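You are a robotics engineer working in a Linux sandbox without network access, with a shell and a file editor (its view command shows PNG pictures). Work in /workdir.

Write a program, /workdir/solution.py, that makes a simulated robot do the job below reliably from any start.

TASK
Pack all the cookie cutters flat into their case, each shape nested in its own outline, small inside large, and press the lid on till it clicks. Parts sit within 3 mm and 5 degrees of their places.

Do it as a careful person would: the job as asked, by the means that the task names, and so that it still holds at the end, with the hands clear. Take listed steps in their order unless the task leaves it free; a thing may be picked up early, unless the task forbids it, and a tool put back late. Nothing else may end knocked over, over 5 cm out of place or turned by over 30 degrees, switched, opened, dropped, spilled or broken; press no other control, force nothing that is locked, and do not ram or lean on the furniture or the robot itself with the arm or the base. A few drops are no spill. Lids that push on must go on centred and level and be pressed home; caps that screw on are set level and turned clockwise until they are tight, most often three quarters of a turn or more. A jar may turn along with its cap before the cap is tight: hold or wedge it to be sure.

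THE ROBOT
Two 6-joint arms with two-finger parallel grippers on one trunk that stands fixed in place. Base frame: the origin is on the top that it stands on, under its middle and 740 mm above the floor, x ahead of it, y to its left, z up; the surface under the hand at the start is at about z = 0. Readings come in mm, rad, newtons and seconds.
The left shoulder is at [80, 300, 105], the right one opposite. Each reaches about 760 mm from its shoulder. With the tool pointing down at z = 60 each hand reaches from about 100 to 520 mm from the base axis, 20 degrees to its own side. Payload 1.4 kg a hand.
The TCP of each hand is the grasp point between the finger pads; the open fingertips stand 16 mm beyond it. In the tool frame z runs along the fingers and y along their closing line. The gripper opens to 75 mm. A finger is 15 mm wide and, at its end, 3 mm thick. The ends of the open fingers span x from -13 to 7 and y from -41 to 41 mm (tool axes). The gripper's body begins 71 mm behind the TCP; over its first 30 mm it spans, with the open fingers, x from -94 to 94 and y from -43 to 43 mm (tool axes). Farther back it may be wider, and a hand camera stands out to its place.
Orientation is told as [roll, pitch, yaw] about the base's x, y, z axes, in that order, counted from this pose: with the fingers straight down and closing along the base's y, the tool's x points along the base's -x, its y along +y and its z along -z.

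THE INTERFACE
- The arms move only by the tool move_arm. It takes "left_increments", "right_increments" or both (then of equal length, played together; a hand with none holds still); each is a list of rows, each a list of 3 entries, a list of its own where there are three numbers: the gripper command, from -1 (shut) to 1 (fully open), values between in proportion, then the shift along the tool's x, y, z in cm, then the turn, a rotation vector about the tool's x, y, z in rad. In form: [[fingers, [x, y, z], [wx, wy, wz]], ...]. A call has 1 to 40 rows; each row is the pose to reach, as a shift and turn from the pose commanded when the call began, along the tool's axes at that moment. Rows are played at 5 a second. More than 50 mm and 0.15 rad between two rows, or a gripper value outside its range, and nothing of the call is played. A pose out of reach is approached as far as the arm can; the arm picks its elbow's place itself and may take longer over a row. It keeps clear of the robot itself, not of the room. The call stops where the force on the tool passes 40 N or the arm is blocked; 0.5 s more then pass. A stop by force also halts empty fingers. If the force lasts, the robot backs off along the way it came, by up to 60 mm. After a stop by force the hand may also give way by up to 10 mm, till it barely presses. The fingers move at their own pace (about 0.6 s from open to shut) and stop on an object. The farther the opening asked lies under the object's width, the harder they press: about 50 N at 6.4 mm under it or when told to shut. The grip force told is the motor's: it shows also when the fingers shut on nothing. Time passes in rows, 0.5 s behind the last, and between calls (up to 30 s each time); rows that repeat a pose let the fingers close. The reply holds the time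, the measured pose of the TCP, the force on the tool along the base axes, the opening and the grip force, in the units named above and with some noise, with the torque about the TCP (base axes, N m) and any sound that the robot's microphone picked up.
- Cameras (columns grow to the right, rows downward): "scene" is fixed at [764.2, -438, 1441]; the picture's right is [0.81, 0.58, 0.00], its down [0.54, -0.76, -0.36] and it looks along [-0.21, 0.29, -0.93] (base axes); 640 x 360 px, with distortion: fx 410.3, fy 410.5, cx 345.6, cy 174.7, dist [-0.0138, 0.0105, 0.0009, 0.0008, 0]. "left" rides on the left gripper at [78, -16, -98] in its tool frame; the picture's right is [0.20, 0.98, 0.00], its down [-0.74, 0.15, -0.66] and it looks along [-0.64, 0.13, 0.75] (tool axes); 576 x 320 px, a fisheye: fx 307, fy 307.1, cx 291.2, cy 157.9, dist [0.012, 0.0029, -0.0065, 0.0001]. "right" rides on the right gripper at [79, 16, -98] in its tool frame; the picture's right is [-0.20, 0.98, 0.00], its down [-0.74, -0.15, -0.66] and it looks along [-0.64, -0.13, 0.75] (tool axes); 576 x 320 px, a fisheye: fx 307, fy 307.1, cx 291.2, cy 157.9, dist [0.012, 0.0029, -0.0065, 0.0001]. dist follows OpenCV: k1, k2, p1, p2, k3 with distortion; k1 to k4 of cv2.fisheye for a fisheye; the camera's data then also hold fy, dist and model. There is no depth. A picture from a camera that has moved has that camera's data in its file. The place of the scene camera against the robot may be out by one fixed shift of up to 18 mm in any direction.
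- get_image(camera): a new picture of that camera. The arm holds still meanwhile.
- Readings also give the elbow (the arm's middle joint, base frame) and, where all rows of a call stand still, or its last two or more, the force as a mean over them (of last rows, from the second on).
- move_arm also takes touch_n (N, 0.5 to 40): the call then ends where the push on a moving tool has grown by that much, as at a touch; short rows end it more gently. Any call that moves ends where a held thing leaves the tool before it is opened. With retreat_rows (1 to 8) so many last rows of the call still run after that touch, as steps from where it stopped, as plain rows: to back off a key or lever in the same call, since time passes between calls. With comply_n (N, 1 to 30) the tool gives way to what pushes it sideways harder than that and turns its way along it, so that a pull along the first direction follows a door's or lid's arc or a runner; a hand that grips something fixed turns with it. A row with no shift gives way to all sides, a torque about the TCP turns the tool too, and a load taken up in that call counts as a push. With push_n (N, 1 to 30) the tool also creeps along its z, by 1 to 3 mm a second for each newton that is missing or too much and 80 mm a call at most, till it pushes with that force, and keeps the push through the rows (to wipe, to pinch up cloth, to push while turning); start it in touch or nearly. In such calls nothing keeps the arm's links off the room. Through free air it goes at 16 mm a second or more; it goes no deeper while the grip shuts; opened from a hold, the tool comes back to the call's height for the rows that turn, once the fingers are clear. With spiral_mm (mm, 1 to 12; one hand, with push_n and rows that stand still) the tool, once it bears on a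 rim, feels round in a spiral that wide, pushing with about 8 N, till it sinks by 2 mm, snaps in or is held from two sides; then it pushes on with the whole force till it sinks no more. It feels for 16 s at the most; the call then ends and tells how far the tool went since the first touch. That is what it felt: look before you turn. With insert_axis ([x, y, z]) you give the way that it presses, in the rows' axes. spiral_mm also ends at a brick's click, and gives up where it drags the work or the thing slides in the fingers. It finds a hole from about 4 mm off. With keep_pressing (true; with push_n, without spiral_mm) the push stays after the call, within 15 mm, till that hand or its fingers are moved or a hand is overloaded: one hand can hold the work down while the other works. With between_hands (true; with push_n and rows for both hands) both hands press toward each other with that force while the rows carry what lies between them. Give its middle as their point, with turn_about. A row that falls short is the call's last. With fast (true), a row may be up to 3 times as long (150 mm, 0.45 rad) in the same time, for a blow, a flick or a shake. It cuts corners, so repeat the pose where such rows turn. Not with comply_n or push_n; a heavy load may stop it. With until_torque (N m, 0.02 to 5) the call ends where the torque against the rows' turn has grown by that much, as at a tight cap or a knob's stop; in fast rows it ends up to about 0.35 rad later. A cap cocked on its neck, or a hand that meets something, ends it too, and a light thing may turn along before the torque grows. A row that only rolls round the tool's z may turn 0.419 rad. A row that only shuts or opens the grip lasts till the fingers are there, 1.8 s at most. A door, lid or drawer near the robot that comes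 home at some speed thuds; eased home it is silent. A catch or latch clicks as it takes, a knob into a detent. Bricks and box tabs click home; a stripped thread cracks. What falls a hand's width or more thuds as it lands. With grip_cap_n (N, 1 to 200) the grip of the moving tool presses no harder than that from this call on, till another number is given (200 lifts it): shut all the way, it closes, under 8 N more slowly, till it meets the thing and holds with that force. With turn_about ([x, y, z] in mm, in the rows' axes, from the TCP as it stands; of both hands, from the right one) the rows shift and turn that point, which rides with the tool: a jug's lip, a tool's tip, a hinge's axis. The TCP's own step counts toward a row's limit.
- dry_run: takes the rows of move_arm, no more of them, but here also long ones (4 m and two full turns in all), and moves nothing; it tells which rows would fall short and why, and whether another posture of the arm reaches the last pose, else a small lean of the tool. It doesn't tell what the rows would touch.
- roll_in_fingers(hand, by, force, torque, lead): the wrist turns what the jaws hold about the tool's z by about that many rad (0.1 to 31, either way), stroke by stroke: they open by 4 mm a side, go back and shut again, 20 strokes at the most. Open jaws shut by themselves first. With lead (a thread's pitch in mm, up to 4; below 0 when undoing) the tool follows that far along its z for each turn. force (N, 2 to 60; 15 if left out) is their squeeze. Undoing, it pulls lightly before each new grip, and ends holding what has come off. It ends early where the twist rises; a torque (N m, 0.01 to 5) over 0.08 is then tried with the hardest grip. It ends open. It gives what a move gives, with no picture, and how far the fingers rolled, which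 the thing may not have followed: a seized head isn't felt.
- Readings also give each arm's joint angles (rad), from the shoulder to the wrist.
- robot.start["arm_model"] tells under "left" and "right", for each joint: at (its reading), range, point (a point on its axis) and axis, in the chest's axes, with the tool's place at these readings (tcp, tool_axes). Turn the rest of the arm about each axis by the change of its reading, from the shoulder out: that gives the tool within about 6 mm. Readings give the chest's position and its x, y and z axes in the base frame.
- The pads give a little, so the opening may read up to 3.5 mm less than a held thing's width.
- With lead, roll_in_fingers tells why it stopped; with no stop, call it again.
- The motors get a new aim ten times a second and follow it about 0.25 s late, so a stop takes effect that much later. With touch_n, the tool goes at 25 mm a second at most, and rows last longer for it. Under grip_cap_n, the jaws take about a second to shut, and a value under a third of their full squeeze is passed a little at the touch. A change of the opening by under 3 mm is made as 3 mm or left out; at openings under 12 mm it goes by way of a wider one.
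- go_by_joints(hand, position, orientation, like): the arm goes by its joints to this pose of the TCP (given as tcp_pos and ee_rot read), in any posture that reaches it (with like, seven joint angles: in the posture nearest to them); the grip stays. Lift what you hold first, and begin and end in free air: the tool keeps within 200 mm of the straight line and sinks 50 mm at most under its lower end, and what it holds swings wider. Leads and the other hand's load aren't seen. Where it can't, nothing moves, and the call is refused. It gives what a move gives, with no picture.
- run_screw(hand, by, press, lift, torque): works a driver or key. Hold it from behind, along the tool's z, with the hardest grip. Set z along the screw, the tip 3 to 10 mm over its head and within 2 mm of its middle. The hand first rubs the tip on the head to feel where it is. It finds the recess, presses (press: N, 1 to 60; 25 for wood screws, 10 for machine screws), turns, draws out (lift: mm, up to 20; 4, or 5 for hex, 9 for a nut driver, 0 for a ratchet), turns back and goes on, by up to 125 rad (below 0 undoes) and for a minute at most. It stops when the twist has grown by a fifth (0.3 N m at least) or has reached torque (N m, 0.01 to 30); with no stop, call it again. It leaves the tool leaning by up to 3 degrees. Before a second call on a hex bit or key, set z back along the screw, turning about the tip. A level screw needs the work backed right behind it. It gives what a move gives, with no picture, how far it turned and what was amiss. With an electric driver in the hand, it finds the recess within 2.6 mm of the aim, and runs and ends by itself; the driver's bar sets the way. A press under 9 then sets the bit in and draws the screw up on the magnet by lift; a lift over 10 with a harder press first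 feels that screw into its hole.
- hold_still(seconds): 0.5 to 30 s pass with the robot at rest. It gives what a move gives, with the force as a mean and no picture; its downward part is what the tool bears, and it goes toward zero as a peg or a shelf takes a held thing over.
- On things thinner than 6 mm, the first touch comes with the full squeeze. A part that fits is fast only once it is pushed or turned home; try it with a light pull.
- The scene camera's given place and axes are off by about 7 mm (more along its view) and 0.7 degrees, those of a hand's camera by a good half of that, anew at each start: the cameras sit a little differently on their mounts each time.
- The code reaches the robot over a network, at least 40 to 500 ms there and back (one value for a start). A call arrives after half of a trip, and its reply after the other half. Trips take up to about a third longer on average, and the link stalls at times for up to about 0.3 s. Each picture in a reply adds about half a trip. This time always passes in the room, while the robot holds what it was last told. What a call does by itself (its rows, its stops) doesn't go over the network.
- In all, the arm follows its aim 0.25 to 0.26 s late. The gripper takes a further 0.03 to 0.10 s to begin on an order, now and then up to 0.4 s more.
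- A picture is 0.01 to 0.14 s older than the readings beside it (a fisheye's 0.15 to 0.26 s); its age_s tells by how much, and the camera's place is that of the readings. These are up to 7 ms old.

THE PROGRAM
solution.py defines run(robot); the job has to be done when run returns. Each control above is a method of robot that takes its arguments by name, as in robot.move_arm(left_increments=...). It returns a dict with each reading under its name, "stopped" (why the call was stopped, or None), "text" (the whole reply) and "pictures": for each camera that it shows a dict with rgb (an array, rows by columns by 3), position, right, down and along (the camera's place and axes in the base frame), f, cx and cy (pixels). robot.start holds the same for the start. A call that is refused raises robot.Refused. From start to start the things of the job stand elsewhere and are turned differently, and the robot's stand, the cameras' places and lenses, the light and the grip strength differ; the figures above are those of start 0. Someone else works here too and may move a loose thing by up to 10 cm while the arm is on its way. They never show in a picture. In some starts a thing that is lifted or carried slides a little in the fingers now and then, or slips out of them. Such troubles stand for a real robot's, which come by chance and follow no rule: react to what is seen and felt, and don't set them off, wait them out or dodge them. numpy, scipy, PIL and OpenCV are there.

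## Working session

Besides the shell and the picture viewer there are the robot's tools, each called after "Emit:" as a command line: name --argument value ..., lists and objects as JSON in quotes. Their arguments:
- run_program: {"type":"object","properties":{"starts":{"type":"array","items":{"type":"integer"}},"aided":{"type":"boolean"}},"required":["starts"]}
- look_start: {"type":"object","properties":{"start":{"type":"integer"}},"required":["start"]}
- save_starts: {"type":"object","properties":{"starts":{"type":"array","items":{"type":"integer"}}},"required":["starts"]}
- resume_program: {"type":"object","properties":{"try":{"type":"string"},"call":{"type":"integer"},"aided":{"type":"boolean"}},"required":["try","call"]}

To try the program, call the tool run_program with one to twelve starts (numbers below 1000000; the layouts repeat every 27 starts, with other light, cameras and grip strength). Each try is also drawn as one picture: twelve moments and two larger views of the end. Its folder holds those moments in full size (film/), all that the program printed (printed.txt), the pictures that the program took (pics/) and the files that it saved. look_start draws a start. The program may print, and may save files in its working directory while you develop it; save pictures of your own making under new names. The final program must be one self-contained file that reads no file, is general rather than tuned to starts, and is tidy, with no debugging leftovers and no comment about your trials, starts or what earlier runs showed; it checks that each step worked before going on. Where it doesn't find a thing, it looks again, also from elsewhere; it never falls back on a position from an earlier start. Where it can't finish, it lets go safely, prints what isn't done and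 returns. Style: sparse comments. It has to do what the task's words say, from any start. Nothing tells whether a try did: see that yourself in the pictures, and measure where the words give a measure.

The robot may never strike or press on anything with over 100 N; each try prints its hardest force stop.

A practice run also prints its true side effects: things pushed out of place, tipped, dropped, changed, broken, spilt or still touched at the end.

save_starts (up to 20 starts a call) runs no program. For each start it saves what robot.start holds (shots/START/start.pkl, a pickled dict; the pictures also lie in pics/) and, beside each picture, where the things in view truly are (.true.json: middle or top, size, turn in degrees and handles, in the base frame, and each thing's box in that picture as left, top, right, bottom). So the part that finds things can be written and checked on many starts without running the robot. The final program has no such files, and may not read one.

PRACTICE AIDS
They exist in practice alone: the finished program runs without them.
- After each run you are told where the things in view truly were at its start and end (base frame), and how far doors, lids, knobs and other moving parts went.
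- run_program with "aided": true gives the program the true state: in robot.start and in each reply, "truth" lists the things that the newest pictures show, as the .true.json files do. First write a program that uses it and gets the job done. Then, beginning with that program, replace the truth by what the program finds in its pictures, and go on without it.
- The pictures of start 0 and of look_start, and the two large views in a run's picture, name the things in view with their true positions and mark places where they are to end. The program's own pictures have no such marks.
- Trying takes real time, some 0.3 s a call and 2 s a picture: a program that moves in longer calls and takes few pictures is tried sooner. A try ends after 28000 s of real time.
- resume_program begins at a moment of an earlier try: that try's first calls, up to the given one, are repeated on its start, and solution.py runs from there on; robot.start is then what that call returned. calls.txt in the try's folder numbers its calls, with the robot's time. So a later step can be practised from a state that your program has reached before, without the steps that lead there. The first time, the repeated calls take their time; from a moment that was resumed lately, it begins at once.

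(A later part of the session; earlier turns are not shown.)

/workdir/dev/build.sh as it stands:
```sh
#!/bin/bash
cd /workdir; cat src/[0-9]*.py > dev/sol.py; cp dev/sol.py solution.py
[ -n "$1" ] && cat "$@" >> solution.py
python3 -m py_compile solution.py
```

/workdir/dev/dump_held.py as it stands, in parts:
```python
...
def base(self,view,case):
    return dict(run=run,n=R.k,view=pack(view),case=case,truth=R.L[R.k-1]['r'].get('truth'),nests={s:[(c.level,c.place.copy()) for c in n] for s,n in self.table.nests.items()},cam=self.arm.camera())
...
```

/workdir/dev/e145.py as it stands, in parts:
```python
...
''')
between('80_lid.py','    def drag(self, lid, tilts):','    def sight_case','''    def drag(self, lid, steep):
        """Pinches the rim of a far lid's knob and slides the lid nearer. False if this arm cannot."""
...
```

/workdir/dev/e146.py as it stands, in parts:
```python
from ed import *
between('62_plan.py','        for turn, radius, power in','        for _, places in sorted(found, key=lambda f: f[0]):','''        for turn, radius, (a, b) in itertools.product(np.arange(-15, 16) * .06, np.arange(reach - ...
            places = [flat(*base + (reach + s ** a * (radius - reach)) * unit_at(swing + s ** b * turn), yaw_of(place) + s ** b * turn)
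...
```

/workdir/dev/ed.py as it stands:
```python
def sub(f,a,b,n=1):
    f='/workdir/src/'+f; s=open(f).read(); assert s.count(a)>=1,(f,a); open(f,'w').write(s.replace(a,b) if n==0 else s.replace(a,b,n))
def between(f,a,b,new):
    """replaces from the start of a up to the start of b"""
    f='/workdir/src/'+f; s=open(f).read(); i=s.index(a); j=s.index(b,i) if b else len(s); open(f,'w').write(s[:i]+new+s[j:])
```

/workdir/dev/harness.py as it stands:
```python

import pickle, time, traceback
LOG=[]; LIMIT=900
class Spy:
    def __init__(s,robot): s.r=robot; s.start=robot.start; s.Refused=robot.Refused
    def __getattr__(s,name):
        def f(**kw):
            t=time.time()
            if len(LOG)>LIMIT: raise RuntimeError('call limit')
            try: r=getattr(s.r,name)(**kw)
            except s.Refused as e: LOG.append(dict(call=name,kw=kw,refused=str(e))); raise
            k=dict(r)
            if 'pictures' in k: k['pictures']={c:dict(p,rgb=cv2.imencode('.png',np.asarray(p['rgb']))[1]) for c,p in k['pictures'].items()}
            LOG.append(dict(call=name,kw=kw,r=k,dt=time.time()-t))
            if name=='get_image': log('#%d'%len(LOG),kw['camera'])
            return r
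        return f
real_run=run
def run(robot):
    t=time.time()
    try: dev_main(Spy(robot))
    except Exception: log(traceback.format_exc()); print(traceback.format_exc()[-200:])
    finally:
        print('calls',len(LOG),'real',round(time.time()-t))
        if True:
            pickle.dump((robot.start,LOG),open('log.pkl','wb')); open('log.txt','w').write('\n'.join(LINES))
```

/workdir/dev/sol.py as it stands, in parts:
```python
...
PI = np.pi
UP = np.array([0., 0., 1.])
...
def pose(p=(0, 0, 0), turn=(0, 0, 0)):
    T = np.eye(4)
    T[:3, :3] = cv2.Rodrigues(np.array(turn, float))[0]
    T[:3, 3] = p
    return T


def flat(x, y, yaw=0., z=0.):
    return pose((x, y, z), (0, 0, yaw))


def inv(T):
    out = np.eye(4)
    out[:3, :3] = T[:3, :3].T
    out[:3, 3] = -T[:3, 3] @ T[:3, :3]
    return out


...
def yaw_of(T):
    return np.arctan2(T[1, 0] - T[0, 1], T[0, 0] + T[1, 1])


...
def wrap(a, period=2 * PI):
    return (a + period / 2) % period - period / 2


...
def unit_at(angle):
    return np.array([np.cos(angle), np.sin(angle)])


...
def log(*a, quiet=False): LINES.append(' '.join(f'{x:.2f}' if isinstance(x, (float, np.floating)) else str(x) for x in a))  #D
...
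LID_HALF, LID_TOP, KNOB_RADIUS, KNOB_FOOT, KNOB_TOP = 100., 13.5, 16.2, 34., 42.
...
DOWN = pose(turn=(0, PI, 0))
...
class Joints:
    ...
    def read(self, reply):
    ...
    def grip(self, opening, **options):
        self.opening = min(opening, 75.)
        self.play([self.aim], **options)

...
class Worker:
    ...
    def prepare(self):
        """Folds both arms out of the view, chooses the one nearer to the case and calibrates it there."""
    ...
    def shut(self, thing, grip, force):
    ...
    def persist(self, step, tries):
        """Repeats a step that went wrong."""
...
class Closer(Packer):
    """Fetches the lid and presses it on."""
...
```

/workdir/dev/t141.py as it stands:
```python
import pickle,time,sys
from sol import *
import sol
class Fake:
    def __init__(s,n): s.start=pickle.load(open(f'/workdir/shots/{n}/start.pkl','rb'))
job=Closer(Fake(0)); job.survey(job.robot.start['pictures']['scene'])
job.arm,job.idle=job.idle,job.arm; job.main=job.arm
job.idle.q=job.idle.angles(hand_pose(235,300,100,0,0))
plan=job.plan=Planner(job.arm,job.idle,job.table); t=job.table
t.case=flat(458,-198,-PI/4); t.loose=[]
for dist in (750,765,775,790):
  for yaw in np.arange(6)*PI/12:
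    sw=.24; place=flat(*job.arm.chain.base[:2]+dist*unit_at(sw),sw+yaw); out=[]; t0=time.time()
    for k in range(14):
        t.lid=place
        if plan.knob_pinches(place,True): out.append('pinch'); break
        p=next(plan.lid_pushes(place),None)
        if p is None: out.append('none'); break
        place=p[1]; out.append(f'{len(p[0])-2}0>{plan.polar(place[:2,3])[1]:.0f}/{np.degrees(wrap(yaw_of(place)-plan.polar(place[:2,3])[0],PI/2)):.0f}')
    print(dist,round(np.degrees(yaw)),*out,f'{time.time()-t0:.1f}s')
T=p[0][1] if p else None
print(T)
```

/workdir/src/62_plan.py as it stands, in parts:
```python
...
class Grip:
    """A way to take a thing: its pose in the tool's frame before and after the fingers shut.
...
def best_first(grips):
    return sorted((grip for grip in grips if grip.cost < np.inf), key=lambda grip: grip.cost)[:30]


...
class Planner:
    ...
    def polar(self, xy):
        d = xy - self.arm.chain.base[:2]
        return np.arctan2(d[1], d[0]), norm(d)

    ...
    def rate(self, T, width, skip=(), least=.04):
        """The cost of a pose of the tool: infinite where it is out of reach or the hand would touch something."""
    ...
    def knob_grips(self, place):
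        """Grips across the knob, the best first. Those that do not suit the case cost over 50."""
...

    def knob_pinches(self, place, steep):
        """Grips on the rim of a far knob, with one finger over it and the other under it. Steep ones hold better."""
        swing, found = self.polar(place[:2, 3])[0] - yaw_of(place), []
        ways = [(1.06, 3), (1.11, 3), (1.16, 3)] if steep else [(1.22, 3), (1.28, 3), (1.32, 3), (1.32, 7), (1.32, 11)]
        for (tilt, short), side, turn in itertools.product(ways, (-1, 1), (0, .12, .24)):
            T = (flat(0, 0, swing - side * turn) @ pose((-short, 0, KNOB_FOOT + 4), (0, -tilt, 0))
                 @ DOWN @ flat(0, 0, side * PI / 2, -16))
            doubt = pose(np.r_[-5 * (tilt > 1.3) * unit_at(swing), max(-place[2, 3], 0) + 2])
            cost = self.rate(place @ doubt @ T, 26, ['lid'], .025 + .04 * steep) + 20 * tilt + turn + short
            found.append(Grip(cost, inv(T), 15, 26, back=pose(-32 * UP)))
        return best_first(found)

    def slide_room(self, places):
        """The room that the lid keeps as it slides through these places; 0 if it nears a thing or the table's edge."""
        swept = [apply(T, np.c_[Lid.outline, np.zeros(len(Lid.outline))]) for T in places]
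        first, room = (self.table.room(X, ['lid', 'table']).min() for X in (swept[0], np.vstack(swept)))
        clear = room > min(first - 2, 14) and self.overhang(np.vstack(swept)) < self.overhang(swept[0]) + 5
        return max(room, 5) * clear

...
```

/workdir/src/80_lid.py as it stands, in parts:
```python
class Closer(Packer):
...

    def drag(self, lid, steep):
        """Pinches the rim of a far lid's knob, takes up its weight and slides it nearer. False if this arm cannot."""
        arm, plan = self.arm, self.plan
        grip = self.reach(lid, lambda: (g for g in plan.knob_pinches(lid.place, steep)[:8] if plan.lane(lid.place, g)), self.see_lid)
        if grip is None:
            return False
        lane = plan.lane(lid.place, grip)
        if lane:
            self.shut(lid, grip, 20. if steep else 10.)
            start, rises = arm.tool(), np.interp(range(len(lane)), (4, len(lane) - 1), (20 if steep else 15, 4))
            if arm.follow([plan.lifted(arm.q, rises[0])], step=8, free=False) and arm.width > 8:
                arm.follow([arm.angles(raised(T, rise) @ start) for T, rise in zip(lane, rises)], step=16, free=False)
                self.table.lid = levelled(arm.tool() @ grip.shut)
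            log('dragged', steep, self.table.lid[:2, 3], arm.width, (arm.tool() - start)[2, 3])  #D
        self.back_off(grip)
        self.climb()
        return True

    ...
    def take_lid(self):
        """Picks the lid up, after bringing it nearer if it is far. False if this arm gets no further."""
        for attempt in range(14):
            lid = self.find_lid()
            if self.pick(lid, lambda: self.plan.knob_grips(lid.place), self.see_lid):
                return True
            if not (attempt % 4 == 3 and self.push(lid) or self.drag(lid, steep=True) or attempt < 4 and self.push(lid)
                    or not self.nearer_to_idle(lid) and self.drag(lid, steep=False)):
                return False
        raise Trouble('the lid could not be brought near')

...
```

Emit:
run_program --starts '[221,23,289,52]' --aided true

```text
start 221: the program ran to its end; ended at 506 s after 309 calls; force stops 0; side effects: none; picture: runs/068_start221/film.png
truly, at the start (base frame, mm): large star cutter middle [104.0, 96.0, 11.0], turned -38.0 degrees; medium star cutter middle [197.0, 108.0, 11.0], turned -48.0 degrees; small star cutter middle [428.0, 202.0, 11.0], turned -29.0 degrees; large heart cutter middle [293.0, -328.0, 11.0], turned 124.0 degrees; medium heart cutter middle [220.0, 12.0, 11.0], turned 4.0 degrees; small heart cutter middle [535.0, -23.0, 11.0], turned -62.0 degrees; large round cutter middle [380.0, -513.0, 11.0], turned 33.0 degrees; medium round cutter middle [214.0, -285.0, 11.0], turned -39.0 degrees; small round cutter middle [544.0, -289.0, 11.0], turned -28.0 degrees; tiny round cutter middle [146.0, -239.0, 11.0], turned -107.0 degrees; large square cutter middle [598.0, -428.0, 11.0], turned -106.0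 degrees; medium square cutter middle [60.0, -142.0, 11.0], turned 44.0 degrees; small square cutter middle [457.0, 77.0, 11.0], turned 118.0 degrees; cutter case lid middle [721.0, -90.0, 21.0], turned 75.0 degrees; cookie cutter case middle [368.0, -127.0, 18.0], turned -45.0 degrees
truly, at the end (base frame, mm): large star cutter middle [104.0, 96.0, 11.0], turned -38.0 degrees; medium star cutter middle [197.0, 108.0, 11.0], turned -48.0 degrees; small star cutter middle [428.0, 202.0, 11.0], turned -29.0 degrees; large heart cutter middle [293.0, -328.0, 11.0], turned 124.0 degrees; medium heart cutter middle [220.0, 12.0, 11.0], turned 4.0 degrees; small heart cutter middle [517.0, -20.0, 11.0], turned -71.0 degrees; large round cutter middle [380.0, -513.0, 11.0], turned 33.0 degrees; medium round cutter middle [214.0, -285.0, 11.0], turned -39.0 degrees; small round cutter middle [544.0, -289.0, 11.0], turned -28.0 degrees; tiny round cutter middle [146.0, -239.0, 11.0], turned -107.0 degrees; large square cutter middle [598.0, -428.0, 11.0], turned -106.0 degrees; medium square cutter middle [60.0, -142.0, 11.0], turned 44.0 degrees; small square cutter middle [457.0, 77.0, 11.0], turned 118.0 degrees; cutter case lid middle [706.0, -30.0, 21.0], turned 23.0 degrees; cookie cutter case middle [368.0, -127.0, 18.0], turned -45.0 degrees
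0.95/5:20 0.95/0:0 1.1/5:0 1.1/0:17 1.3/1:16 0.95/5:17 0.95/0:0 1.1/5:17 1.1/0:18 1.3/1:16
calls 309 real 494

start 23: the program ran to its end; ended at 484 s after 306 calls; force stops 0; side effects: none; picture: runs/068_start23/film.png
truly, at the start (base frame, mm): large star cutter middle [177.0, 65.0, 11.0], turned 7.0 degrees; medium star cutter middle [204.0, -61.0, 11.0], turned 83.0 degrees; small star cutter middle [214.0, -148.0, 11.0], turned 144.0 degrees; large heart cutter middle [540.0, -544.0, 11.0], turned 43.0 degrees; medium heart cutter middle [274.0, 13.0, 11.0], turned 59.0 degrees; small heart cutter middle [269.0, -303.0, 11.0], turned -57.0 degrees; large round cutter middle [352.0, -370.0, 11.0], turned 169.0 degrees; medium round cutter middle [471.0, 6.0, 11.0], turned 111.0 degrees; small round cutter middle [653.0, -450.0, 11.0], turned 0.0 degrees; tiny round cutter middle [94.0, -45.0, 11.0], turned -60.0 degrees; large square cutter middle [483.0, -462.0, 11.0], turned 106.0 degrees; medium square cutter middle [316.0, -91.0, 11.0], turned 94.0 degrees; small square cutter middle [267.0, 137.0, 11.0], turned -169.0 degrees; cutter case lid middle [756.0, -276.0, 21.0], turned -28.0 degrees; cookie cutter case middle [438.0, -198.0, 18.0], turned -45.0 degrees
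truly, at the end (base frame, mm): large star cutter middle [177.0, 65.0, 11.0], turned 7.0 degrees; medium star cutter middle [204.0, -61.0, 11.0], turned 83.0 degrees; small star cutter middle [214.0, -148.0, 11.0], turned 144.0 degrees; large heart cutter middle [540.0, -544.0, 11.0], turned 43.0 degrees; medium heart cutter middle [274.0, 13.0, 11.0], turned 59.0 degrees; small heart cutter middle [269.0, -303.0, 11.0], turned -57.0 degrees; medium round cutter middle [471.0, 6.0, 11.0], turned 111.0 degrees; small round cutter middle [653.0, -450.0, 11.0], turned 0.0 degrees; tiny round cutter middle [94.0, -45.0, 11.0], turned -60.0 degrees; large square cutter middle [483.0, -462.0, 11.0], turned 106.0 degrees; medium square cutter middle [316.0, -91.0, 11.0], turned 94.0 degrees; small square cutter middle [267.0, 137.0, 11.0], turned -169.0 degrees; cutter case lid middle [764.0, -218.0, 21.0], turned -93.0 degrees; cookie cutter case middle [438.0, -198.0, 18.0], turned -45.0 degrees
0.95/5:21 0.95/0:17 1.1/5:17 1.1/0:17 1.3/1:16 0.95/5:18 0.95/0:0 1.1/5:18 1.1/0:0 1.3/1:15
calls 306 real 485

start 289: the program ran to its end; ended at 240 s after 171 calls; force stops 0; side effects: none; picture: runs/068_start289/film.png
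truly, at the start (base frame, mm): large star cutter middle [340.0, 56.0, 11.0], turned 60.0 degrees; medium star cutter middle [474.0, 26.0, 11.0], turned -96.0 degrees; small star cutter middle [210.0, -12.0, 11.0], turned 170.0 degrees; large heart cutter middle [277.0, -318.0, 11.0], turned -135.0 degrees; medium heart cutter middle [194.0, 195.0, 11.0], turned -22.0 degrees; small heart cutter middle [377.0, -399.0, 11.0], turned -112.0 degrees; large round cutter middle [527.0, -457.0, 11.0], turned -2.0 degrees; medium round cutter middle [70.0, -103.0, 11.0], turned 85.0 degrees; small round cutter middle [441.0, -291.0, 11.0], turned 57.0 degrees; tiny round cutter middle [89.0, 97.0, 11.0], turned 27.0 degrees; large square cutter middle [512.0, -340.0, 11.0], turned 36.0 degrees; medium square cutter middle [135.0, -161.0, 11.0], turned 70.0 degrees; small square cutter middle [552.0, -23.0, 11.0], turned -9.0 degrees; cutter case lid middle [706.0, -102.0, 21.0], turned -140.0 degrees; cookie cutter case middle [368.0, -127.0, 18.0], turned -45.0 degrees
truly, at the end (base frame, mm): large star cutter middle [340.0, 56.0, 11.0], turned 60.0 degrees; medium star cutter middle [474.0, 26.0, 11.0], turned -96.0 degrees; small star cutter middle [210.0, -12.0, 11.0], turned 170.0 degrees; large heart cutter middle [277.0, -318.0, 11.0], turned -135.0 degrees; medium heart cutter middle [194.0, 195.0, 11.0], turned -22.0 degrees; small heart cutter middle [377.0, -399.0, 11.0], turned -112.0 degrees; large round cutter middle [527.0, -457.0, 11.0], turned -2.0 degrees; medium round cutter middle [70.0, -103.0, 11.0], turned 85.0 degrees; small round cutter middle [441.0, -291.0, 11.0], turned 57.0 degrees; tiny round cutter middle [89.0, 97.0, 11.0], turned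 27.0 degrees; large square cutter middle [512.0, -340.0, 11.0], turned 36.0 degrees; medium square cutter middle [135.0, -161.0, 11.0], turned 70.0 degrees; small square cutter middle [532.0, 54.0, 11.0], turned -2.0 degrees; cutter case lid middle [612.0, -83.0, 21.0], turned -173.0 degrees; cookie cutter case middle [366.0, -128.0, 18.0], turned -45.0 degrees
0.95/5:0 0.95/0:0 none none none 0.95/5:21 none 1.1/5:15 none none
calls 171 real 241

start 52: the program ran to its end; ended at 470 s after 287 calls; force stops 0; side effects: none; picture: runs/068_start52/film.png
truly, at the start (base frame, mm): large star cutter middle [169.0, 221.0, 11.0], turned -61.0 degrees; medium star cutter middle [460.0, 205.0, 11.0], turned 67.0 degrees; small star cutter middle [265.0, -248.0, 11.0], turned 66.0 degrees; large heart cutter middle [487.0, -303.0, 11.0], turned 59.0 degrees; medium heart cutter middle [386.0, 104.0, 11.0], turned -82.0 degrees; small heart cutter middle [183.0, -138.0, 11.0], turned -25.0 degrees; large round cutter middle [414.0, -377.0, 11.0], turned -128.0 degrees; medium round cutter middle [103.0, -7.0, 11.0], turned -138.0 degrees; small round cutter middle [558.0, -461.0, 11.0], turned 39.0 degrees; tiny round cutter middle [312.0, 145.0, 11.0], turned 52.0 degrees; large square cutter middle [258.0, 11.0, 11.0], turned -17.0 degrees; medium square cutter middle [455.0, -3.0, 11.0], turned -121.0 degrees; small square cutter middle [502.0, 81.0, 11.0], turned -151.0 degrees; cutter case lid middle [759.0, -208.0, 21.0], turned 85.0 degrees; cookie cutter case middle [368.0, -127.0, 18.0], turned -45.0 degrees
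truly, at the end (base frame, mm): large star cutter middle [169.0, 221.0, 11.0], turned -61.0 degrees; medium star cutter middle [460.0, 205.0, 11.0], turned 67.0 degrees; large heart cutter middle [487.0, -303.0, 11.0], turned 59.0 degrees; medium heart cutter middle [386.0, 104.0, 11.0], turned -82.0 degrees; small heart cutter middle [183.0, -138.0, 11.0], turned -25.0 degrees; large round cutter middle [414.0, -377.0, 11.0], turned -128.0 degrees; medium round cutter middle [103.0, -7.0, 11.0], turned -138.0 degrees; small round cutter middle [558.0, -461.0, 11.0], turned 39.0 degrees; tiny round cutter middle [312.0, 145.0, 11.0], turned 52.0 degrees; large square cutter middle [258.0, 11.0, 11.0], turned -17.0 degrees; medium square cutter middle [455.0, -3.0, 11.0], turned -121.0 degrees; small square cutter middle [502.0, 81.0, 11.0], turned -151.0 degrees; cutter case lid middle [769.0, -179.0, 21.0], turned 68.0 degrees; cookie cutter case middle [368.0, -127.0, 18.0], turned -45.0 degrees
0.95/5:21 0.95/0:19 1.1/5:19 1.1/0:18 1.3/1:17 0.95/5:0 0.95/0:0 1.1/5:19 1.1/0:18 1.3/1:17
calls 287 real 485
```

```bash
cd /workdir; grep -h "TRIAL\|TROUBLE" runs/068_start{221,23,289,52}/log.txt | cut -c1-200
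```

```text
TRIAL 1.28 0.95 5 R 698.88 miss 7.62 0.03 gap 23.00 21.10 20.10 dz 11.21 shut 0.29 22.00 0 pull -42.54 31.00 6
TRIAL 1.30 0.95 0 R 698.52 miss 7.68 -0.06 gap 21.10 19.40 0.00 dz 6.75 shut 2.50 24.00 2 pull -28.09 21.00 0
TRIAL 1.31 1.10 5 R 668.35 miss 6.28 -2.10 gap 21.10 20.60 0.00 dz 8.31 shut 3.48 21.00 0 pull 0.64 21.00 0
TRIAL 1.31 1.10 0 R 674.75 miss 6.70 -1.53 gap 18.90 18.40 17.00 dz 2.10 shut 2.86 21.00 0 pull -40.45 21.00 0
TRIAL 1.32 1.30 1 R 678.21 miss 6.42 -1.24 gap 17.30 17.20 16.30 dz 2.24 shut 0.33 21.00 0 pull -42.94 21.00 0
TRIAL 1.28 0.95 5 R 680.09 miss 7.04 -0.56 gap 23.50 20.20 16.70 dz 9.66 shut 0.67 21.00 0 pull -39.64 27.00 4
TRIAL 1.30 0.95 0 R 683.36 miss 6.58 -1.61 gap 23.10 0.00 0.00 dz 7.01 shut 3.16 21.00 0 pull 12.13 21.00 0
TRIAL 1.31 1.10 5 R 695.48 miss 7.00 -0.13 gap 19.70 18.90 16.70 dz 3.59 shut 0.73 21.00 0 pull -40.35 21.00 0
TRIAL 1.31 1.10 0 R 700.53 miss 6.30 -1.39 gap 18.90 18.40 17.90 dz 1.77 shut 0.76 21.00 0 pull -43.42 21.00 0
TRIAL 1.32 1.30 1 R 700.00 miss 6.02 -1.82 gap 17.30 17.00 16.50 dz 2.56 shut 0.77 21.00 0 pull -44.30 21.00 0
TRIAL 1.28 0.95 5 R 709.02 miss 6.59 0.07 gap 23.00 21.20 20.70 dz 9.81 shut 1.15 22.00 0 pull -43.77 30.00 5
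TRIAL 1.30 0.95 0 R 706.50 miss 7.11 -0.54 gap 20.20 19.10 17.20 dz 6.42 shut 2.04 25.00 2 pull -39.80 29.00 5
TRIAL 1.31 1.10 5 R 707.62 miss 6.97 1.01 gap 20.50 19.60 17.20 dz 5.87 shut 1.10 21.00 0 pull -38.64 25.00 3
TRIAL 1.31 1.10 0 R 709.70 miss 6.80 -1.79 gap 18.90 18.40 17.00 dz 2.04 shut 2.12 21.00 0 pull -38.60 21.00 0
TRIAL 1.32 1.30 1 R 711.72 miss 6.18 -1.95 gap 17.20 17.00 16.30 dz 1.66 shut 1.00 21.00 0 pull -43.80 21.00 0
TRIAL 1.28 0.95 5 R 714.23 miss 7.55 -0.15 gap 22.80 20.00 17.90 dz 8.90 shut 1.07 22.00 1 pull -38.43 29.00 4
TRIAL 1.30 0.95 0 R 715.32 miss 7.50 -0.25 gap 20.90 19.30 0.00 dz 7.45 shut 2.08 23.00 1 pull -21.18 21.00 0
TRIAL 1.31 1.10 5 R 695.06 miss 6.93 0.84 gap 20.00 19.10 17.50 dz 3.28 shut 1.40 21.00 0 pull -41.18 22.00 1
TRIAL 1.31 1.10 0 R 694.83 miss 5.70 -1.44 gap 19.30 0.00 0.00 dz 6.14 shut 6.08 23.00 1 pull 17.06 21.00 0
TRIAL 1.32 1.30 1 R 715.91 miss 7.18 -0.13 gap 17.20 16.30 15.20 dz 4.57 shut 0.00 21.00 0 pull -40.56 24.00 2
TRIAL 1.28 0.95 5 R 668.92 miss 7.42 -0.42 gap 23.10 21.00 0.00 dz 7.54 shut 0.92 21.00 0 pull -35.65 21.00 0
TRIAL 1.30 0.95 0 R 633.35 miss 6.91 -1.85 gap 21.90 19.80 0.00 dz 4.83 shut 1.61 21.00 0 pull -25.36 21.00 0
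TRIAL 1.28 0.95 5 R 606.71 miss 7.60 -0.90 gap 23.40 22.20 21.00 dz 12.13 shut 0.36 21.00 0 pull -39.43 31.00 6
TRIAL 1.31 1.10 5 R 607.04 miss 6.98 -0.27 gap 20.40 20.10 15.00 dz 5.22 shut 0.72 21.00 0 pull -37.82 22.00 1
TRIAL 1.28 0.95 5 R 725.08 miss 7.80 0.46 gap 23.20 22.40 21.30 dz 9.34 shut 0.00 21.00 0 pull -43.08 29.00 5
TRIAL 1.30 0.95 0 R 723.00 miss 6.94 0.21 gap 21.30 19.40 18.60 dz 6.13 shut 2.19 23.00 1 pull -41.88 27.00 4
TRIAL 1.31 1.10 5 R 722.58 miss 6.90 -0.05 gap 19.80 19.80 18.60 dz 2.62 shut 2.32 21.00 0 pull -41.63 23.00 1
TRIAL 1.31 1.10 0 R 725.21 miss 6.84 -1.43 gap 19.00 18.60 18.20 dz 0.93 shut 1.11 21.00 0 pull -42.94 21.00 0
TRIAL 1.32 1.30 1 R 725.43 miss 6.32 -1.25 gap 17.50 17.10 16.70 dz 1.03 shut 0.25 21.00 0 pull -42.92 21.00 0
TRIAL 1.28 0.95 5 R 715.19 miss 7.24 -1.82 gap 14.80 0.00 0.00 dz 5.07 shut 1.10 21.00 0 pull 4.52 21.00 0
TRIAL 1.30 0.95 0 R 722.91 miss 6.44 -2.08 gap 0.00 0 0 dz 0.00 shut 0.00 21.00 0 pull 0.00 21.00 0
TRIAL 1.31 1.10 5 R 729.41 miss 7.09 -0.35 gap 19.80 19.40 18.60 dz 5.88 shut 1.39 21.00 0 pull -41.75 26.00 3
TRIAL 1.31 1.10 0 R 732.13 miss 6.32 -1.16 gap 18.60 18.60 18.20 dz 1.46 shut 3.39 21.00 0 pull -40.87 21.00 0
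TRIAL 1.32 1.30 1 R 732.89 miss 6.33 -2.02 gap 17.10 17.10 16.70 dz 1.17 shut 1.14 21.00 0 pull -43.27 21.00 0
```

```bash
cd /workdir; cp -r src src_bak_068; cd dev; PYTHONPATH=. python3 - <<'E'
from ed import *
between('62_plan.py','    def knob_pinches','    def slide_room','''    def knob_pinches(self, place, firm):
        """Grips that slide in along the fingers, aslant over a far knob. The flatter they are, the less they hold."""
        swing, found = self.polar(place[:2, 3])[0] - yaw_of(place), []
        # lean, roll, offset to the side, depth past the middle, width in the grip
        ways = ([(1.05, .3, 0, 5, 32), (1.15, .5, 0, 5, 31), (1.2, .65, 0, 5, 28), (1.32, 1.3, 9, 1, 17)] if firm else
                [(1.32, 1.3, 9, -3, 16), (1.32, PI / 2, 0, -3, 15), (1.32, PI / 2, 0, -7, 15), (1.32, PI / 2, 0, -11, 15)])
        for (rank, (tilt, roll, aside, depth, width)), side, turn in itertools.product(enumerate(ways), (-1, 1), (0, .12, .24)):
            T = (flat(0, 0, swing - side * turn, KNOB_FOOT + 4) @ pose((0, -side * aside, 0), (0, -tilt, 0))
                 @ DOWN @ flat(0, 0, side * roll, depth - 16))
            opening, doubt = width + 11 + 6 * (roll < 1.5), pose(np.r_[-4 * (tilt > 1.3) * unit_at(swing), max(-place[2, 3], 0) + 3])
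            cost = self.rate(place @ doubt @ T, opening, ['lid'], .025) + 5 * rank + turn
            found.append(Grip(cost, inv(T), width, opening, back=pose(-32 * UP)))
        return best_first(found)

''')
sub('80_lid.py','''    def drag(self, lid, steep):
        """Pinches the rim of a far lid's knob, takes up its weight and slides it nearer. False if this arm cannot."""''','''    def drag(self, lid, firm):
        """Pinches a far lid's knob, takes up some of its weight and slides it nearer. False if this arm cannot."""''')
sub('80_lid.py','knob_pinches(lid.place, steep)','knob_pinches(lid.place, firm)')
sub('80_lid.py','self.shut(lid, grip, 20. if steep else 10.)','self.shut(lid, grip, 20.)')
sub('80_lid.py','(20 if steep else 15, 4)','(11, 4)')
sub('80_lid.py',"log('dragged', steep,","log('dragged', firm, grip.width,")
sub('80_lid.py','steep=True','firm=True'); sub('80_lid.py','steep=False','firm=False')
E
cd ..; dev/build.sh; cd dev; cat > t150.py <<'E'
exec(open('t141.py').read().split('for dist in')[0])
for d in range(640,805,8):
    place=flat(*job.arm.chain.base[:2]+d*unit_at(.24),.24); t.lid=place; t.case=flat(300,100,-PI/4)
    out=[]
    for firm in (True,False):
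        gs=plan.knob_pinches(place,firm)
        out.append([(g.width,round(g.cost,1)) for g in gs[:4]])
    print(d,len(plan.knob_grips(place)),*out)
E
python3 t150.py
```

```text
640 4 [(32, np.float64(0.2)), (32, np.float64(0.3)), (32, np.float64(0.4)), (32, np.float64(1.0))] [(16, np.float64(0.1)), (16, np.float64(0.2)), (16, np.float64(0.3)), (16, np.float64(0.3))]
648 3 [(32, np.float64(0.2)), (32, np.float64(0.3)), (32, np.float64(0.4)), (32, np.float64(1.0))] [(16, np.float64(0.1)), (16, np.float64(0.2)), (16, np.float64(0.3)), (16, np.float64(0.3))]
656 1 [(32, np.float64(0.2)), (32, np.float64(0.3)), (32, np.float64(0.4)), (32, np.float64(1.0))] [(16, np.float64(0.1)), (16, np.float64(0.2)), (16, np.float64(0.3)), (16, np.float64(0.3))]
664 0 [(32, np.float64(0.2)), (32, np.float64(0.3)), (32, np.float64(0.4)), (32, np.float64(1.0))] [(16, np.float64(0.1)), (16, np.float64(0.2)), (16, np.float64(0.3)), (16, np.float64(0.3))]
672 0 [(32, np.float64(0.2)), (32, np.float64(0.3)), (32, np.float64(0.4)), (32, np.float64(1.0))] [(16, np.float64(0.1)), (16, np.float64(0.2)), (16, np.float64(0.3)), (16, np.float64(0.3))]
680 0 [(32, np.float64(0.2)), (32, np.float64(0.3)), (32, np.float64(0.4)), (32, np.float64(1.0))] [(16, np.float64(0.1)), (16, np.float64(0.2)), (16, np.float64(0.3)), (16, np.float64(0.3))]
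688 0 [(32, np.float64(0.2)), (32, np.float64(0.3)), (32, np.float64(0.4)), (32, np.float64(1.0))] [(16, np.float64(0.1)), (16, np.float64(0.2)), (16, np.float64(0.3)), (16, np.float64(0.3))]
696 0 [(32, np.float64(0.2)), (32, np.float64(0.3)), (32, np.float64(0.5)), (32, np.float64(1.0))] [(16, np.float64(0.1)), (16, np.float64(0.2)), (16, np.float64(0.3)), (16, np.float64(0.3))]
704 0 [(32, np.float64(0.5)), (32, np.float64(0.6)), (32, np.float64(0.8)), (32, np.float64(1.3))] [(16, np.float64(0.1)), (16, np.float64(0.2)), (16, np.float64(0.3)), (16, np.float64(0.3))]
712 0 [(32, np.float64(1.4)), (32, np.float64(1.4)), (32, np.float64(1.9)), (32, np.float64(2.2))] [(16, np.float64(0.1)), (16, np.float64(0.2)), (16, np.float64(0.3)), (16, np.float64(0.3))]
720 0 [(32, np.float64(3.6)), (32, np.float64(3.8)), (32, np.float64(4.5)), (32, np.float64(4.7))] [(16, np.float64(0.1)), (16, np.float64(0.2)), (16, np.float64(0.3)), (16, np.float64(0.3))]
728 0 [(31, np.float64(5.9)), (31, np.float64(5.9)), (31, np.float64(6.1)), (28, np.float64(10.3))] [(16, np.float64(0.1)), (16, np.float64(0.2)), (16, np.float64(0.3)), (16, np.float64(0.3))]
736 0 [(31, np.float64(7.0)), (31, np.float64(7.3)), (31, np.float64(7.4)), (28, np.float64(10.6))] [(16, np.float64(0.1)), (16, np.float64(0.2)), (16, np.float64(0.3)), (16, np.float64(0.3))]
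744 0 [(28, np.float64(11.5)), (28, np.float64(11.7)), (28, np.float64(11.8)), (17, np.float64(15.2))] [(16, np.float64(0.1)), (16, np.float64(0.2)), (16, np.float64(0.3)), (16, np.float64(0.3))]
752 0 [(28, np.float64(13.8)), (28, np.float64(14.1)), (17, np.float64(15.2)), (17, np.float64(15.2))] [(16, np.float64(0.1)), (16, np.float64(0.2)), (16, np.float64(0.3)), (16, np.float64(0.3))]
760 0 [(17, np.float64(15.3)), (17, np.float64(15.3)), (17, np.float64(15.3)), (17, np.float64(15.3))] [(16, np.float64(0.2)), (16, np.float64(0.2)), (16, np.float64(0.3)), (16, np.float64(0.3))]
768 0 [(17, np.float64(15.5)), (17, np.float64(15.5)), (17, np.float64(15.5)), (17, np.float64(15.5))] [(16, np.float64(0.3)), (16, np.float64(0.4)), (16, np.float64(0.4)), (16, np.float64(0.4))]
776 0 [(17, np.float64(16.0)), (17, np.float64(16.0)), (17, np.float64(16.3)), (17, np.float64(16.3))] [(16, np.float64(0.7)), (16, np.float64(0.7)), (16, np.float64(0.8)), (16, np.float64(0.8))]
784 0 [(17, np.float64(17.5)), (17, np.float64(17.5)), (17, np.float64(18.4)), (17, np.float64(18.5))] [(16, np.float64(1.6)), (16, np.float64(1.6)), (16, np.float64(2.1)), (16, np.float64(2.1))]
792 0 [] [(16, np.float64(4.2)), (16, np.float64(4.3)), (15, np.float64(8.5)), (15, np.float64(8.5))]
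800 0 [] [(15, np.float64(18.8)), (15, np.float64(18.8)), (15, np.float64(19.5)), (15, np.float64(19.5))]
```

```bash
cd /workdir; cat > dev/m10.py <<'E'
LIMIT=330
class Done(BaseException): pass
def dev_main(robot):
    P=Closer(robot)
    P.prepare(); P.table.loose=[]; P.table.list_cutters=lambda spots:None
    fl=P.find_lid
    def find():
        lid=fl(); t=[t for t in P.arm.reply.get('truth',[]) if 'lid' in t['name']]; R=P.plan.polar(lid.place[:2,3])[1]
        log('LIDAT',P.arm.side,lid.place[:2,3],R,np.degrees(wrap(yaw_of(lid.place)-P.plan.polar(lid.place[:2,3])[0],PI/2)),[(x['centre'],x['yaw']) for x in t])
        print(P.arm.side[0],round(R),end=' ')
        if R<640 and P.arm is P.main: raise Done
        return lid
    P.find_lid=find
    try: P.persist(P.fetch_lid,5); print('HELD')
    except Done: print('NEAR')
E
dev/build.sh dev/harness.py dev/m10.py
```

```text
(no output)
```

Emit:
run_program --starts '[33,54,3,0,26,357]' --aided true

```text
start 33: the program ran to its end; ended at 339 s after 209 calls; force stops 0; side effects: cc lid is still touched; picture: runs/069_start33/film.png
truly, at the start (base frame, mm): large star cutter middle [73.0, -132.0, 11.0], turned 39.0 degrees; medium star cutter middle [333.0, -105.0, 11.0], turned -92.0 degrees; small star cutter middle [485.0, 115.0, 11.0], turned -56.0 degrees; large heart cutter middle [614.0, -233.0, 11.0], turned -57.0 degrees; medium heart cutter middle [257.0, 14.0, 11.0], turned 72.0 degrees; small heart cutter middle [517.0, -244.0, 11.0], turned 140.0 degrees; large round cutter middle [803.0, -160.0, 11.0], turned 114.0 degrees; medium round cutter middle [422.0, -275.0, 11.0], turned 130.0 degrees; small round cutter middle [741.0, -325.0, 11.0], turned 137.0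 degrees; tiny round cutter middle [257.0, -59.0, 11.0], turned -163.0 degrees; large square cutter middle [489.0, 215.0, 11.0], turned 108.0 degrees; medium square cutter middle [334.0, -383.0, 11.0], turned -94.0 degrees; small square cutter middle [255.0, 188.0, 11.0], turned 112.0 degrees; cutter case lid middle [793.0, 60.0, 21.0], turned 30.0 degrees; cookie cutter case middle [500.0, -80.0, 18.0], turned 0.0 degrees
truly, at the end (base frame, mm): large star cutter middle [73.0, -132.0, 11.0], turned 39.0 degrees; medium star cutter middle [333.0, -105.0, 11.0], turned -92.0 degrees; small star cutter middle [481.0, 113.0, 11.0], turned -50.0 degrees; large heart cutter middle [614.0, -233.0, 11.0], turned -57.0 degrees; medium heart cutter middle [272.0, 4.0, 11.0], turned 72.0 degrees; small heart cutter middle [517.0, -244.0, 11.0], turned 140.0 degrees; large round cutter middle [803.0, -160.0, 11.0], turned 114.0 degrees; medium round cutter middle [422.0, -275.0, 11.0], turned 130.0 degrees; small round cutter middle [741.0, -325.0, 11.0], turned 137.0 degrees; tiny round cutter middle [257.0, -59.0, 11.0], turned -163.0 degrees; large square cutter middle [362.0, 273.0, 11.0], turned 120.0 degrees; medium square cutter middle [334.0, -383.0, 11.0], turned -94.0 degrees; cutter case lid middle [226.0, 117.0, 36.0], turned -8.0 degrees; cookie cutter case middle [500.0, -80.0, 18.0], turned 0.0 degrees
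r 817 r 841 l 758 l 745 l 700 l 468 Trying again: the lid does not come down on the table.
Trying again: the lid does not come down on the table.
Trying again: the lid does not come down on the table.
Trying again: the lid does not come down on the table.
sist(P.fetch_lid,5); print('HELD')
         ~~~~~~~~~^^^^^^^^^^^^^^^
  File "solution.py", line 2068, in persist
    raise Trouble(trouble)
<run_path>.Trouble: the lid does not come down on the table

calls 209 real 401

start 54: the program ran to its end; ended at 504 s after 188 calls; force stops 0; side effects: none; picture: runs/069_start54/film.png
truly, at the start (base frame, mm): large star cutter middle [208.0, 167.0, 11.0], turned 174.0 degrees; medium star cutter middle [325.0, -356.0, 11.0], turned -27.0 degrees; small star cutter middle [585.0, -144.0, 11.0], turned -52.0 degrees; large heart cutter middle [501.0, -429.0, 11.0], turned -73.0 degrees; medium heart cutter middle [331.0, -25.0, 11.0], turned 37.0 degrees; small heart cutter middle [649.0, -197.0, 11.0], turned -175.0 degrees; large round cutter middle [610.0, -498.0, 11.0], turned -43.0 degrees; medium round cutter middle [231.0, -176.0, 11.0], turned -63.0 degrees; small round cutter middle [622.0, -373.0, 11.0], turned -83.0 degrees; tiny round cutter middle [184.0, -65.0, 11.0], turned -57.0 degrees; large square cutter middle [708.0, -286.0, 11.0], turned -104.0 degrees; medium square cutter middle [106.0, -161.0, 11.0], turned -46.0 degrees; small square cutter middle [299.0, -119.0, 11.0], turned 46.0 degrees; cutter case lid middle [805.0, -118.0, 21.0], turned 120.0 degrees; cookie cutter case middle [438.0, -198.0, 18.0], turned -45.0 degrees
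truly, at the end (base frame, mm): large star cutter middle [208.0, 167.0, 11.0], turned 174.0 degrees; medium star cutter middle [325.0, -356.0, 11.0], turned -27.0 degrees; small star cutter middle [585.0, -144.0, 11.0], turned -52.0 degrees; large heart cutter middle [501.0, -429.0, 11.0], turned -73.0 degrees; medium heart cutter middle [331.0, -25.0, 11.0], turned 37.0 degrees; small heart cutter middle [649.0, -197.0, 11.0], turned -175.0 degrees; large round cutter middle [610.0, -498.0, 11.0], turned -43.0 degrees; medium round cutter middle [231.0, -176.0, 11.0], turned -63.0 degrees; small round cutter middle [622.0, -373.0, 11.0], turned -83.0 degrees; tiny round cutter middle [184.0, -65.0, 11.0], turned -57.0 degrees; large square cutter middle [708.0, -286.0, 11.0], turned -104.0 degrees; medium square cutter middle [106.0, -161.0, 11.0], turned -46.0 degrees; small square cutter middle [299.0, -119.0, 11.0], turned 46.0 degrees; cutter case lid middle [818.0, -107.0, 21.0], turned 119.0 degrees; cookie cutter case middle [438.0, -198.0, 18.0], turned -45.0 degrees
r 786 r 787 Trying again: the fingers missed the lid.
r 793 Trying again: the fingers missed the lid.
r 796 Trying again: the fingers missed the lid.
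r 797 Trying again: the fingers missed the lid.
r 798    try: P.persist(P.fetch_lid,5); print('HELD')
         ~~~~~~~~~^^^^^^^^^^^^^^^
  File "solution.py", line 2068, in persist
    raise Trouble(trouble)
<run_path>.Trouble: the fingers missed the lid

calls 188 real 433

start 3: the program ran to its end; ended at 104 s after 58 calls; force stops 0; side effects: none; picture: runs/069_start3/film.png
truly, at the start (base frame, mm): large star cutter middle [362.0, 130.0, 11.0], turned 155.0 degrees; medium star cutter middle [127.0, -39.0, 11.0], turned -95.0 degrees; small star cutter middle [327.0, -364.0, 11.0], turned 94.0 degrees; large heart cutter middle [425.0, -616.0, 11.0], turned -151.0 degrees; medium heart cutter middle [245.0, -151.0, 11.0], turned -132.0 degrees; small heart cutter middle [498.0, -462.0, 11.0], turned -113.0 degrees; large round cutter middle [788.0, -521.0, 11.0], turned 0.0 degrees; medium round cutter middle [206.0, -248.0, 11.0], turned -38.0 degrees; small round cutter middle [753.0, -373.0, 11.0], turned -32.0 degrees; tiny round cutter middle [228.0, -63.0, 11.0], turned -61.0 degrees; large square cutter middle [278.0, -294.0, 11.0], turned 119.0 degrees; medium square cutter middle [425.0, 10.0, 11.0], turned -146.0 degrees; small square cutter middle [485.0, -52.0, 11.0], turned -9.0 degrees; cutter case lid middle [807.0, -121.0, 21.0], turned 89.0 degrees; cookie cutter case middle [438.0, -198.0, 18.0], turned -45.0 degrees
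truly, at the end (base frame, mm): large star cutter middle [362.0, 130.0, 11.0], turned 155.0 degrees; medium star cutter middle [127.0, -39.0, 11.0], turned -95.0 degrees; small star cutter middle [327.0, -364.0, 11.0], turned 94.0 degrees; large heart cutter middle [425.0, -616.0, 11.0], turned -151.0 degrees; medium heart cutter middle [245.0, -151.0, 11.0], turned -132.0 degrees; large round cutter middle [788.0, -521.0, 11.0], turned 0.0 degrees; medium round cutter middle [206.0, -248.0, 11.0], turned -38.0 degrees; small round cutter middle [747.0, -398.0, 11.0], turned -30.0 degrees; tiny round cutter middle [228.0, -63.0, 11.0], turned -61.0 degrees; large square cutter middle [278.0, -294.0, 11.0], turned 119.0 degrees; medium square cutter middle [425.0, 10.0, 11.0], turned -146.0 degrees; small square cutter middle [485.0, -52.0, 11.0], turned -9.0 degrees; cutter case lid middle [696.0, -267.0, 21.0], turned 82.0 degrees; cookie cutter case middle [438.0, -198.0, 18.0], turned -45.0 degrees
r 770 r 637 NEAR
calls 58 real 105

start 0: the program ran to its end; ended at 222 s after 112 calls; force stops 0; side effects: none; picture: runs/069_start0/film.png
truly, at the start (base frame, mm): large star cutter middle [208.0, 167.0, 11.0], turned 174.0 degrees; medium star cutter middle [325.0, -356.0, 11.0], turned -27.0 degrees; small star cutter middle [585.0, -144.0, 11.0], turned -52.0 degrees; large heart cutter middle [501.0, -429.0, 11.0], turned -73.0 degrees; medium heart cutter middle [331.0, -25.0, 11.0], turned 37.0 degrees; small heart cutter middle [649.0, -197.0, 11.0], turned -175.0 degrees; large round cutter middle [610.0, -498.0, 11.0], turned -43.0 degrees; medium round cutter middle [231.0, -176.0, 11.0], turned -63.0 degrees; small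 round cutter middle [622.0, -373.0, 11.0], turned -83.0 degrees; tiny round cutter middle [184.0, -65.0, 11.0], turned -57.0 degrees; large square cutter middle [708.0, -286.0, 11.0], turned -104.0 degrees; medium square cutter middle [106.0, -161.0, 11.0], turned -46.0 degrees; small square cutter middle [299.0, -119.0, 11.0], turned 46.0 degrees; cutter case lid middle [805.0, -118.0, 21.0], turned 120.0 degrees; cookie cutter case middle [438.0, -198.0, 18.0], turned -45.0 degrees
truly, at the end (base frame, mm): medium star cutter middle [325.0, -356.0, 11.0], turned -27.0 degrees; small star cutter middle [582.0, -144.0, 11.0], turned -52.0 degrees; large heart cutter middle [501.0, -429.0, 11.0], turned -73.0 degrees; medium heart cutter middle [331.0, -25.0, 11.0], turned 37.0 degrees; small heart cutter middle [626.0, -202.0, 11.0], turned 160.0 degrees; large round cutter middle [610.0, -498.0, 11.0], turned -43.0 degrees; medium round cutter middle [231.0, -176.0, 11.0], turned -63.0 degrees; small round cutter middle [622.0, -373.0, 11.0], turned -83.0 degrees; tiny round cutter middle [184.0, -65.0, 11.0], turned -57.0 degrees; large square cutter middle [708.0, -286.0, 11.0], turned -104.0 degrees; medium square cutter middle [106.0, -161.0, 11.0], turned -46.0 degrees; small square cutter middle [299.0, -119.0, 11.0], turned 46.0 degrees; cutter case lid middle [475.0, 162.0, 21.0], turned 117.0 degrees; cookie cutter case middle [438.0, -198.0, 18.0], turned -45.0 degrees
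r 786 r 779 r 716 r 630 NEAR
calls 112 real 234

start 26: the program ran to its end; ended at 261 s after 145 calls; force stops 0; side effects: none; picture: runs/069_start26/film.png
truly, at the start (base frame, mm): large star cutter middle [348.0, 142.0, 11.0], turned 92.0 degrees; medium star cutter middle [158.0, 75.0, 11.0], turned 21.0 degrees; small star cutter middle [270.0, 58.0, 11.0], turned -72.0 degrees; large heart cutter middle [250.0, -274.0, 11.0], turned -102.0 degrees; medium heart cutter middle [426.0, 33.0, 11.0], turned -79.0 degrees; small heart cutter middle [444.0, -326.0, 11.0], turned -53.0 degrees; large round cutter middle [556.0, -519.0, 11.0], turned 99.0 degrees; medium round cutter middle [192.0, -182.0, 11.0], turned 169.0 degrees; small round cutter middle [546.0, -220.0, 11.0], turned -104.0 degrees; tiny round cutter middle [304.0, 250.0, 11.0], turned -39.0 degrees; large square cutter middle [472.0, -454.0, 11.0], turned -85.0 degrees; medium square cutter middle [181.0, -72.0, 11.0], turned -140.0 degrees; small square cutter middle [143.0, 189.0, 11.0], turned 92.0 degrees; cutter case lid middle [809.0, -181.0, 21.0], turned 135.0 degrees; cookie cutter case middle [368.0, -127.0, 18.0], turned -45.0 degrees
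truly, at the end (base frame, mm): large star cutter middle [348.0, 142.0, 11.0], turned 92.0 degrees; medium star cutter middle [158.0, 75.0, 11.0], turned 21.0 degrees; small star cutter middle [270.0, 58.0, 11.0], turned -72.0 degrees; large heart cutter middle [250.0, -274.0, 11.0], turned -102.0 degrees; medium heart cutter middle [426.0, 33.0, 11.0], turned -79.0 degrees; small heart cutter middle [444.0, -326.0, 11.0], turned -53.0 degrees; large round cutter middle [556.0, -519.0, 11.0], turned 99.0 degrees; medium round cutter middle [192.0, -182.0, 11.0], turned 169.0 degrees; small round cutter middle [518.0, -231.0, 11.0], turned -111.0 degrees; tiny round cutter middle [304.0, 250.0, 11.0], turned -39.0 degrees; large square cutter middle [472.0, -454.0, 11.0], turned -85.0 degrees; medium square cutter middle [181.0, -72.0, 11.0], turned -140.0 degrees; small square cutter middle [143.0, 189.0, 11.0], turned 92.0 degrees; cutter case lid middle [655.0, -248.0, 21.0], turned 111.0 degrees; cookie cutter case middle [368.0, -127.0, 18.0], turned -45.0 degrees
r 765 r 769 r 756 Trying again: the fingers missed the lid.
r 758 Looking again: the lid is not where it was.
r 606 NEAR
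calls 145 real 257

start 357: the program ran to its end; ended at 487 s after 290 calls; force stops 0; side effects: cc lid is still touched; picture: runs/069_start357/film.png
truly, at the start (base frame, mm): large star cutter middle [73.0, -132.0, 11.0], turned 39.0 degrees; medium star cutter middle [333.0, -105.0, 11.0], turned -92.0 degrees; small star cutter middle [485.0, 115.0, 11.0], turned -56.0 degrees; large heart cutter middle [614.0, -233.0, 11.0], turned -57.0 degrees; medium heart cutter middle [257.0, 14.0, 11.0], turned 72.0 degrees; small heart cutter middle [517.0, -244.0, 11.0], turned 140.0 degrees; large round cutter middle [803.0, -160.0, 11.0], turned 114.0 degrees; medium round cutter middle [422.0, -275.0, 11.0], turned 130.0 degrees; small round cutter middle [741.0, -325.0, 11.0], turned 137.0 degrees; tiny round cutter middle [257.0, -59.0, 11.0], turned -163.0 degrees; large square cutter middle [489.0, 215.0, 11.0], turned 108.0 degrees; medium square cutter middle [334.0, -383.0, 11.0], turned -94.0 degrees; small square cutter middle [255.0, 188.0, 11.0], turned 112.0 degrees; cutter case lid middle [793.0, 60.0, 21.0], turned 30.0 degrees; cookie cutter case middle [500.0, -80.0, 18.0], turned 0.0 degrees
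truly, at the end (base frame, mm): large star cutter middle [73.0, -132.0, 11.0], turned 39.0 degrees; medium star cutter middle [333.0, -105.0, 11.0], turned -92.0 degrees; small star cutter middle [485.0, 115.0, 11.0], turned -56.0 degrees; large heart cutter middle [614.0, -233.0, 11.0], turned -57.0 degrees; medium heart cutter middle [304.0, -12.0, 11.0], turned 77.0 degrees; small heart cutter middle [517.0, -244.0, 11.0], turned 140.0 degrees; large round cutter middle [803.0, -160.0, 11.0], turned 114.0 degrees; medium round cutter middle [422.0, -275.0, 11.0], turned 130.0 degrees; small round cutter middle [741.0, -325.0, 11.0], turned 137.0 degrees; tiny round cutter middle [257.0, -59.0, 11.0], turned -163.0 degrees; large square cutter middle [438.0, 217.0, 11.0], turned 116.0 degrees; medium square cutter middle [334.0, -383.0, 11.0], turned -94.0 degrees; small square cutter middle [316.0, 158.0, 11.0], turned 123.0 degrees; cutter case lid middle [232.0, 119.0, 32.0], turned 32.0 degrees; cookie cutter case middle [500.0, -80.0, 18.0], turned 0.0 degrees
r 818 r 843 l 757 l 760 Trying again: the fingers missed the lid.
r 841 r 831 l 750 l 744 l 561 Trying again: the lid does not come down on the table.
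Trying again: the lid does not come down on the table.
Trying again: the lid does not come down on the table.
sist(P.fetch_lid,5); print('HELD')
         ~~~~~~~~~^^^^^^^^^^^^^^^
  File "solution.py", line 2068, in persist
    raise Trouble(trouble)
<run_path>.Trouble: the lid does not come down on the table

calls 290 real 539
```

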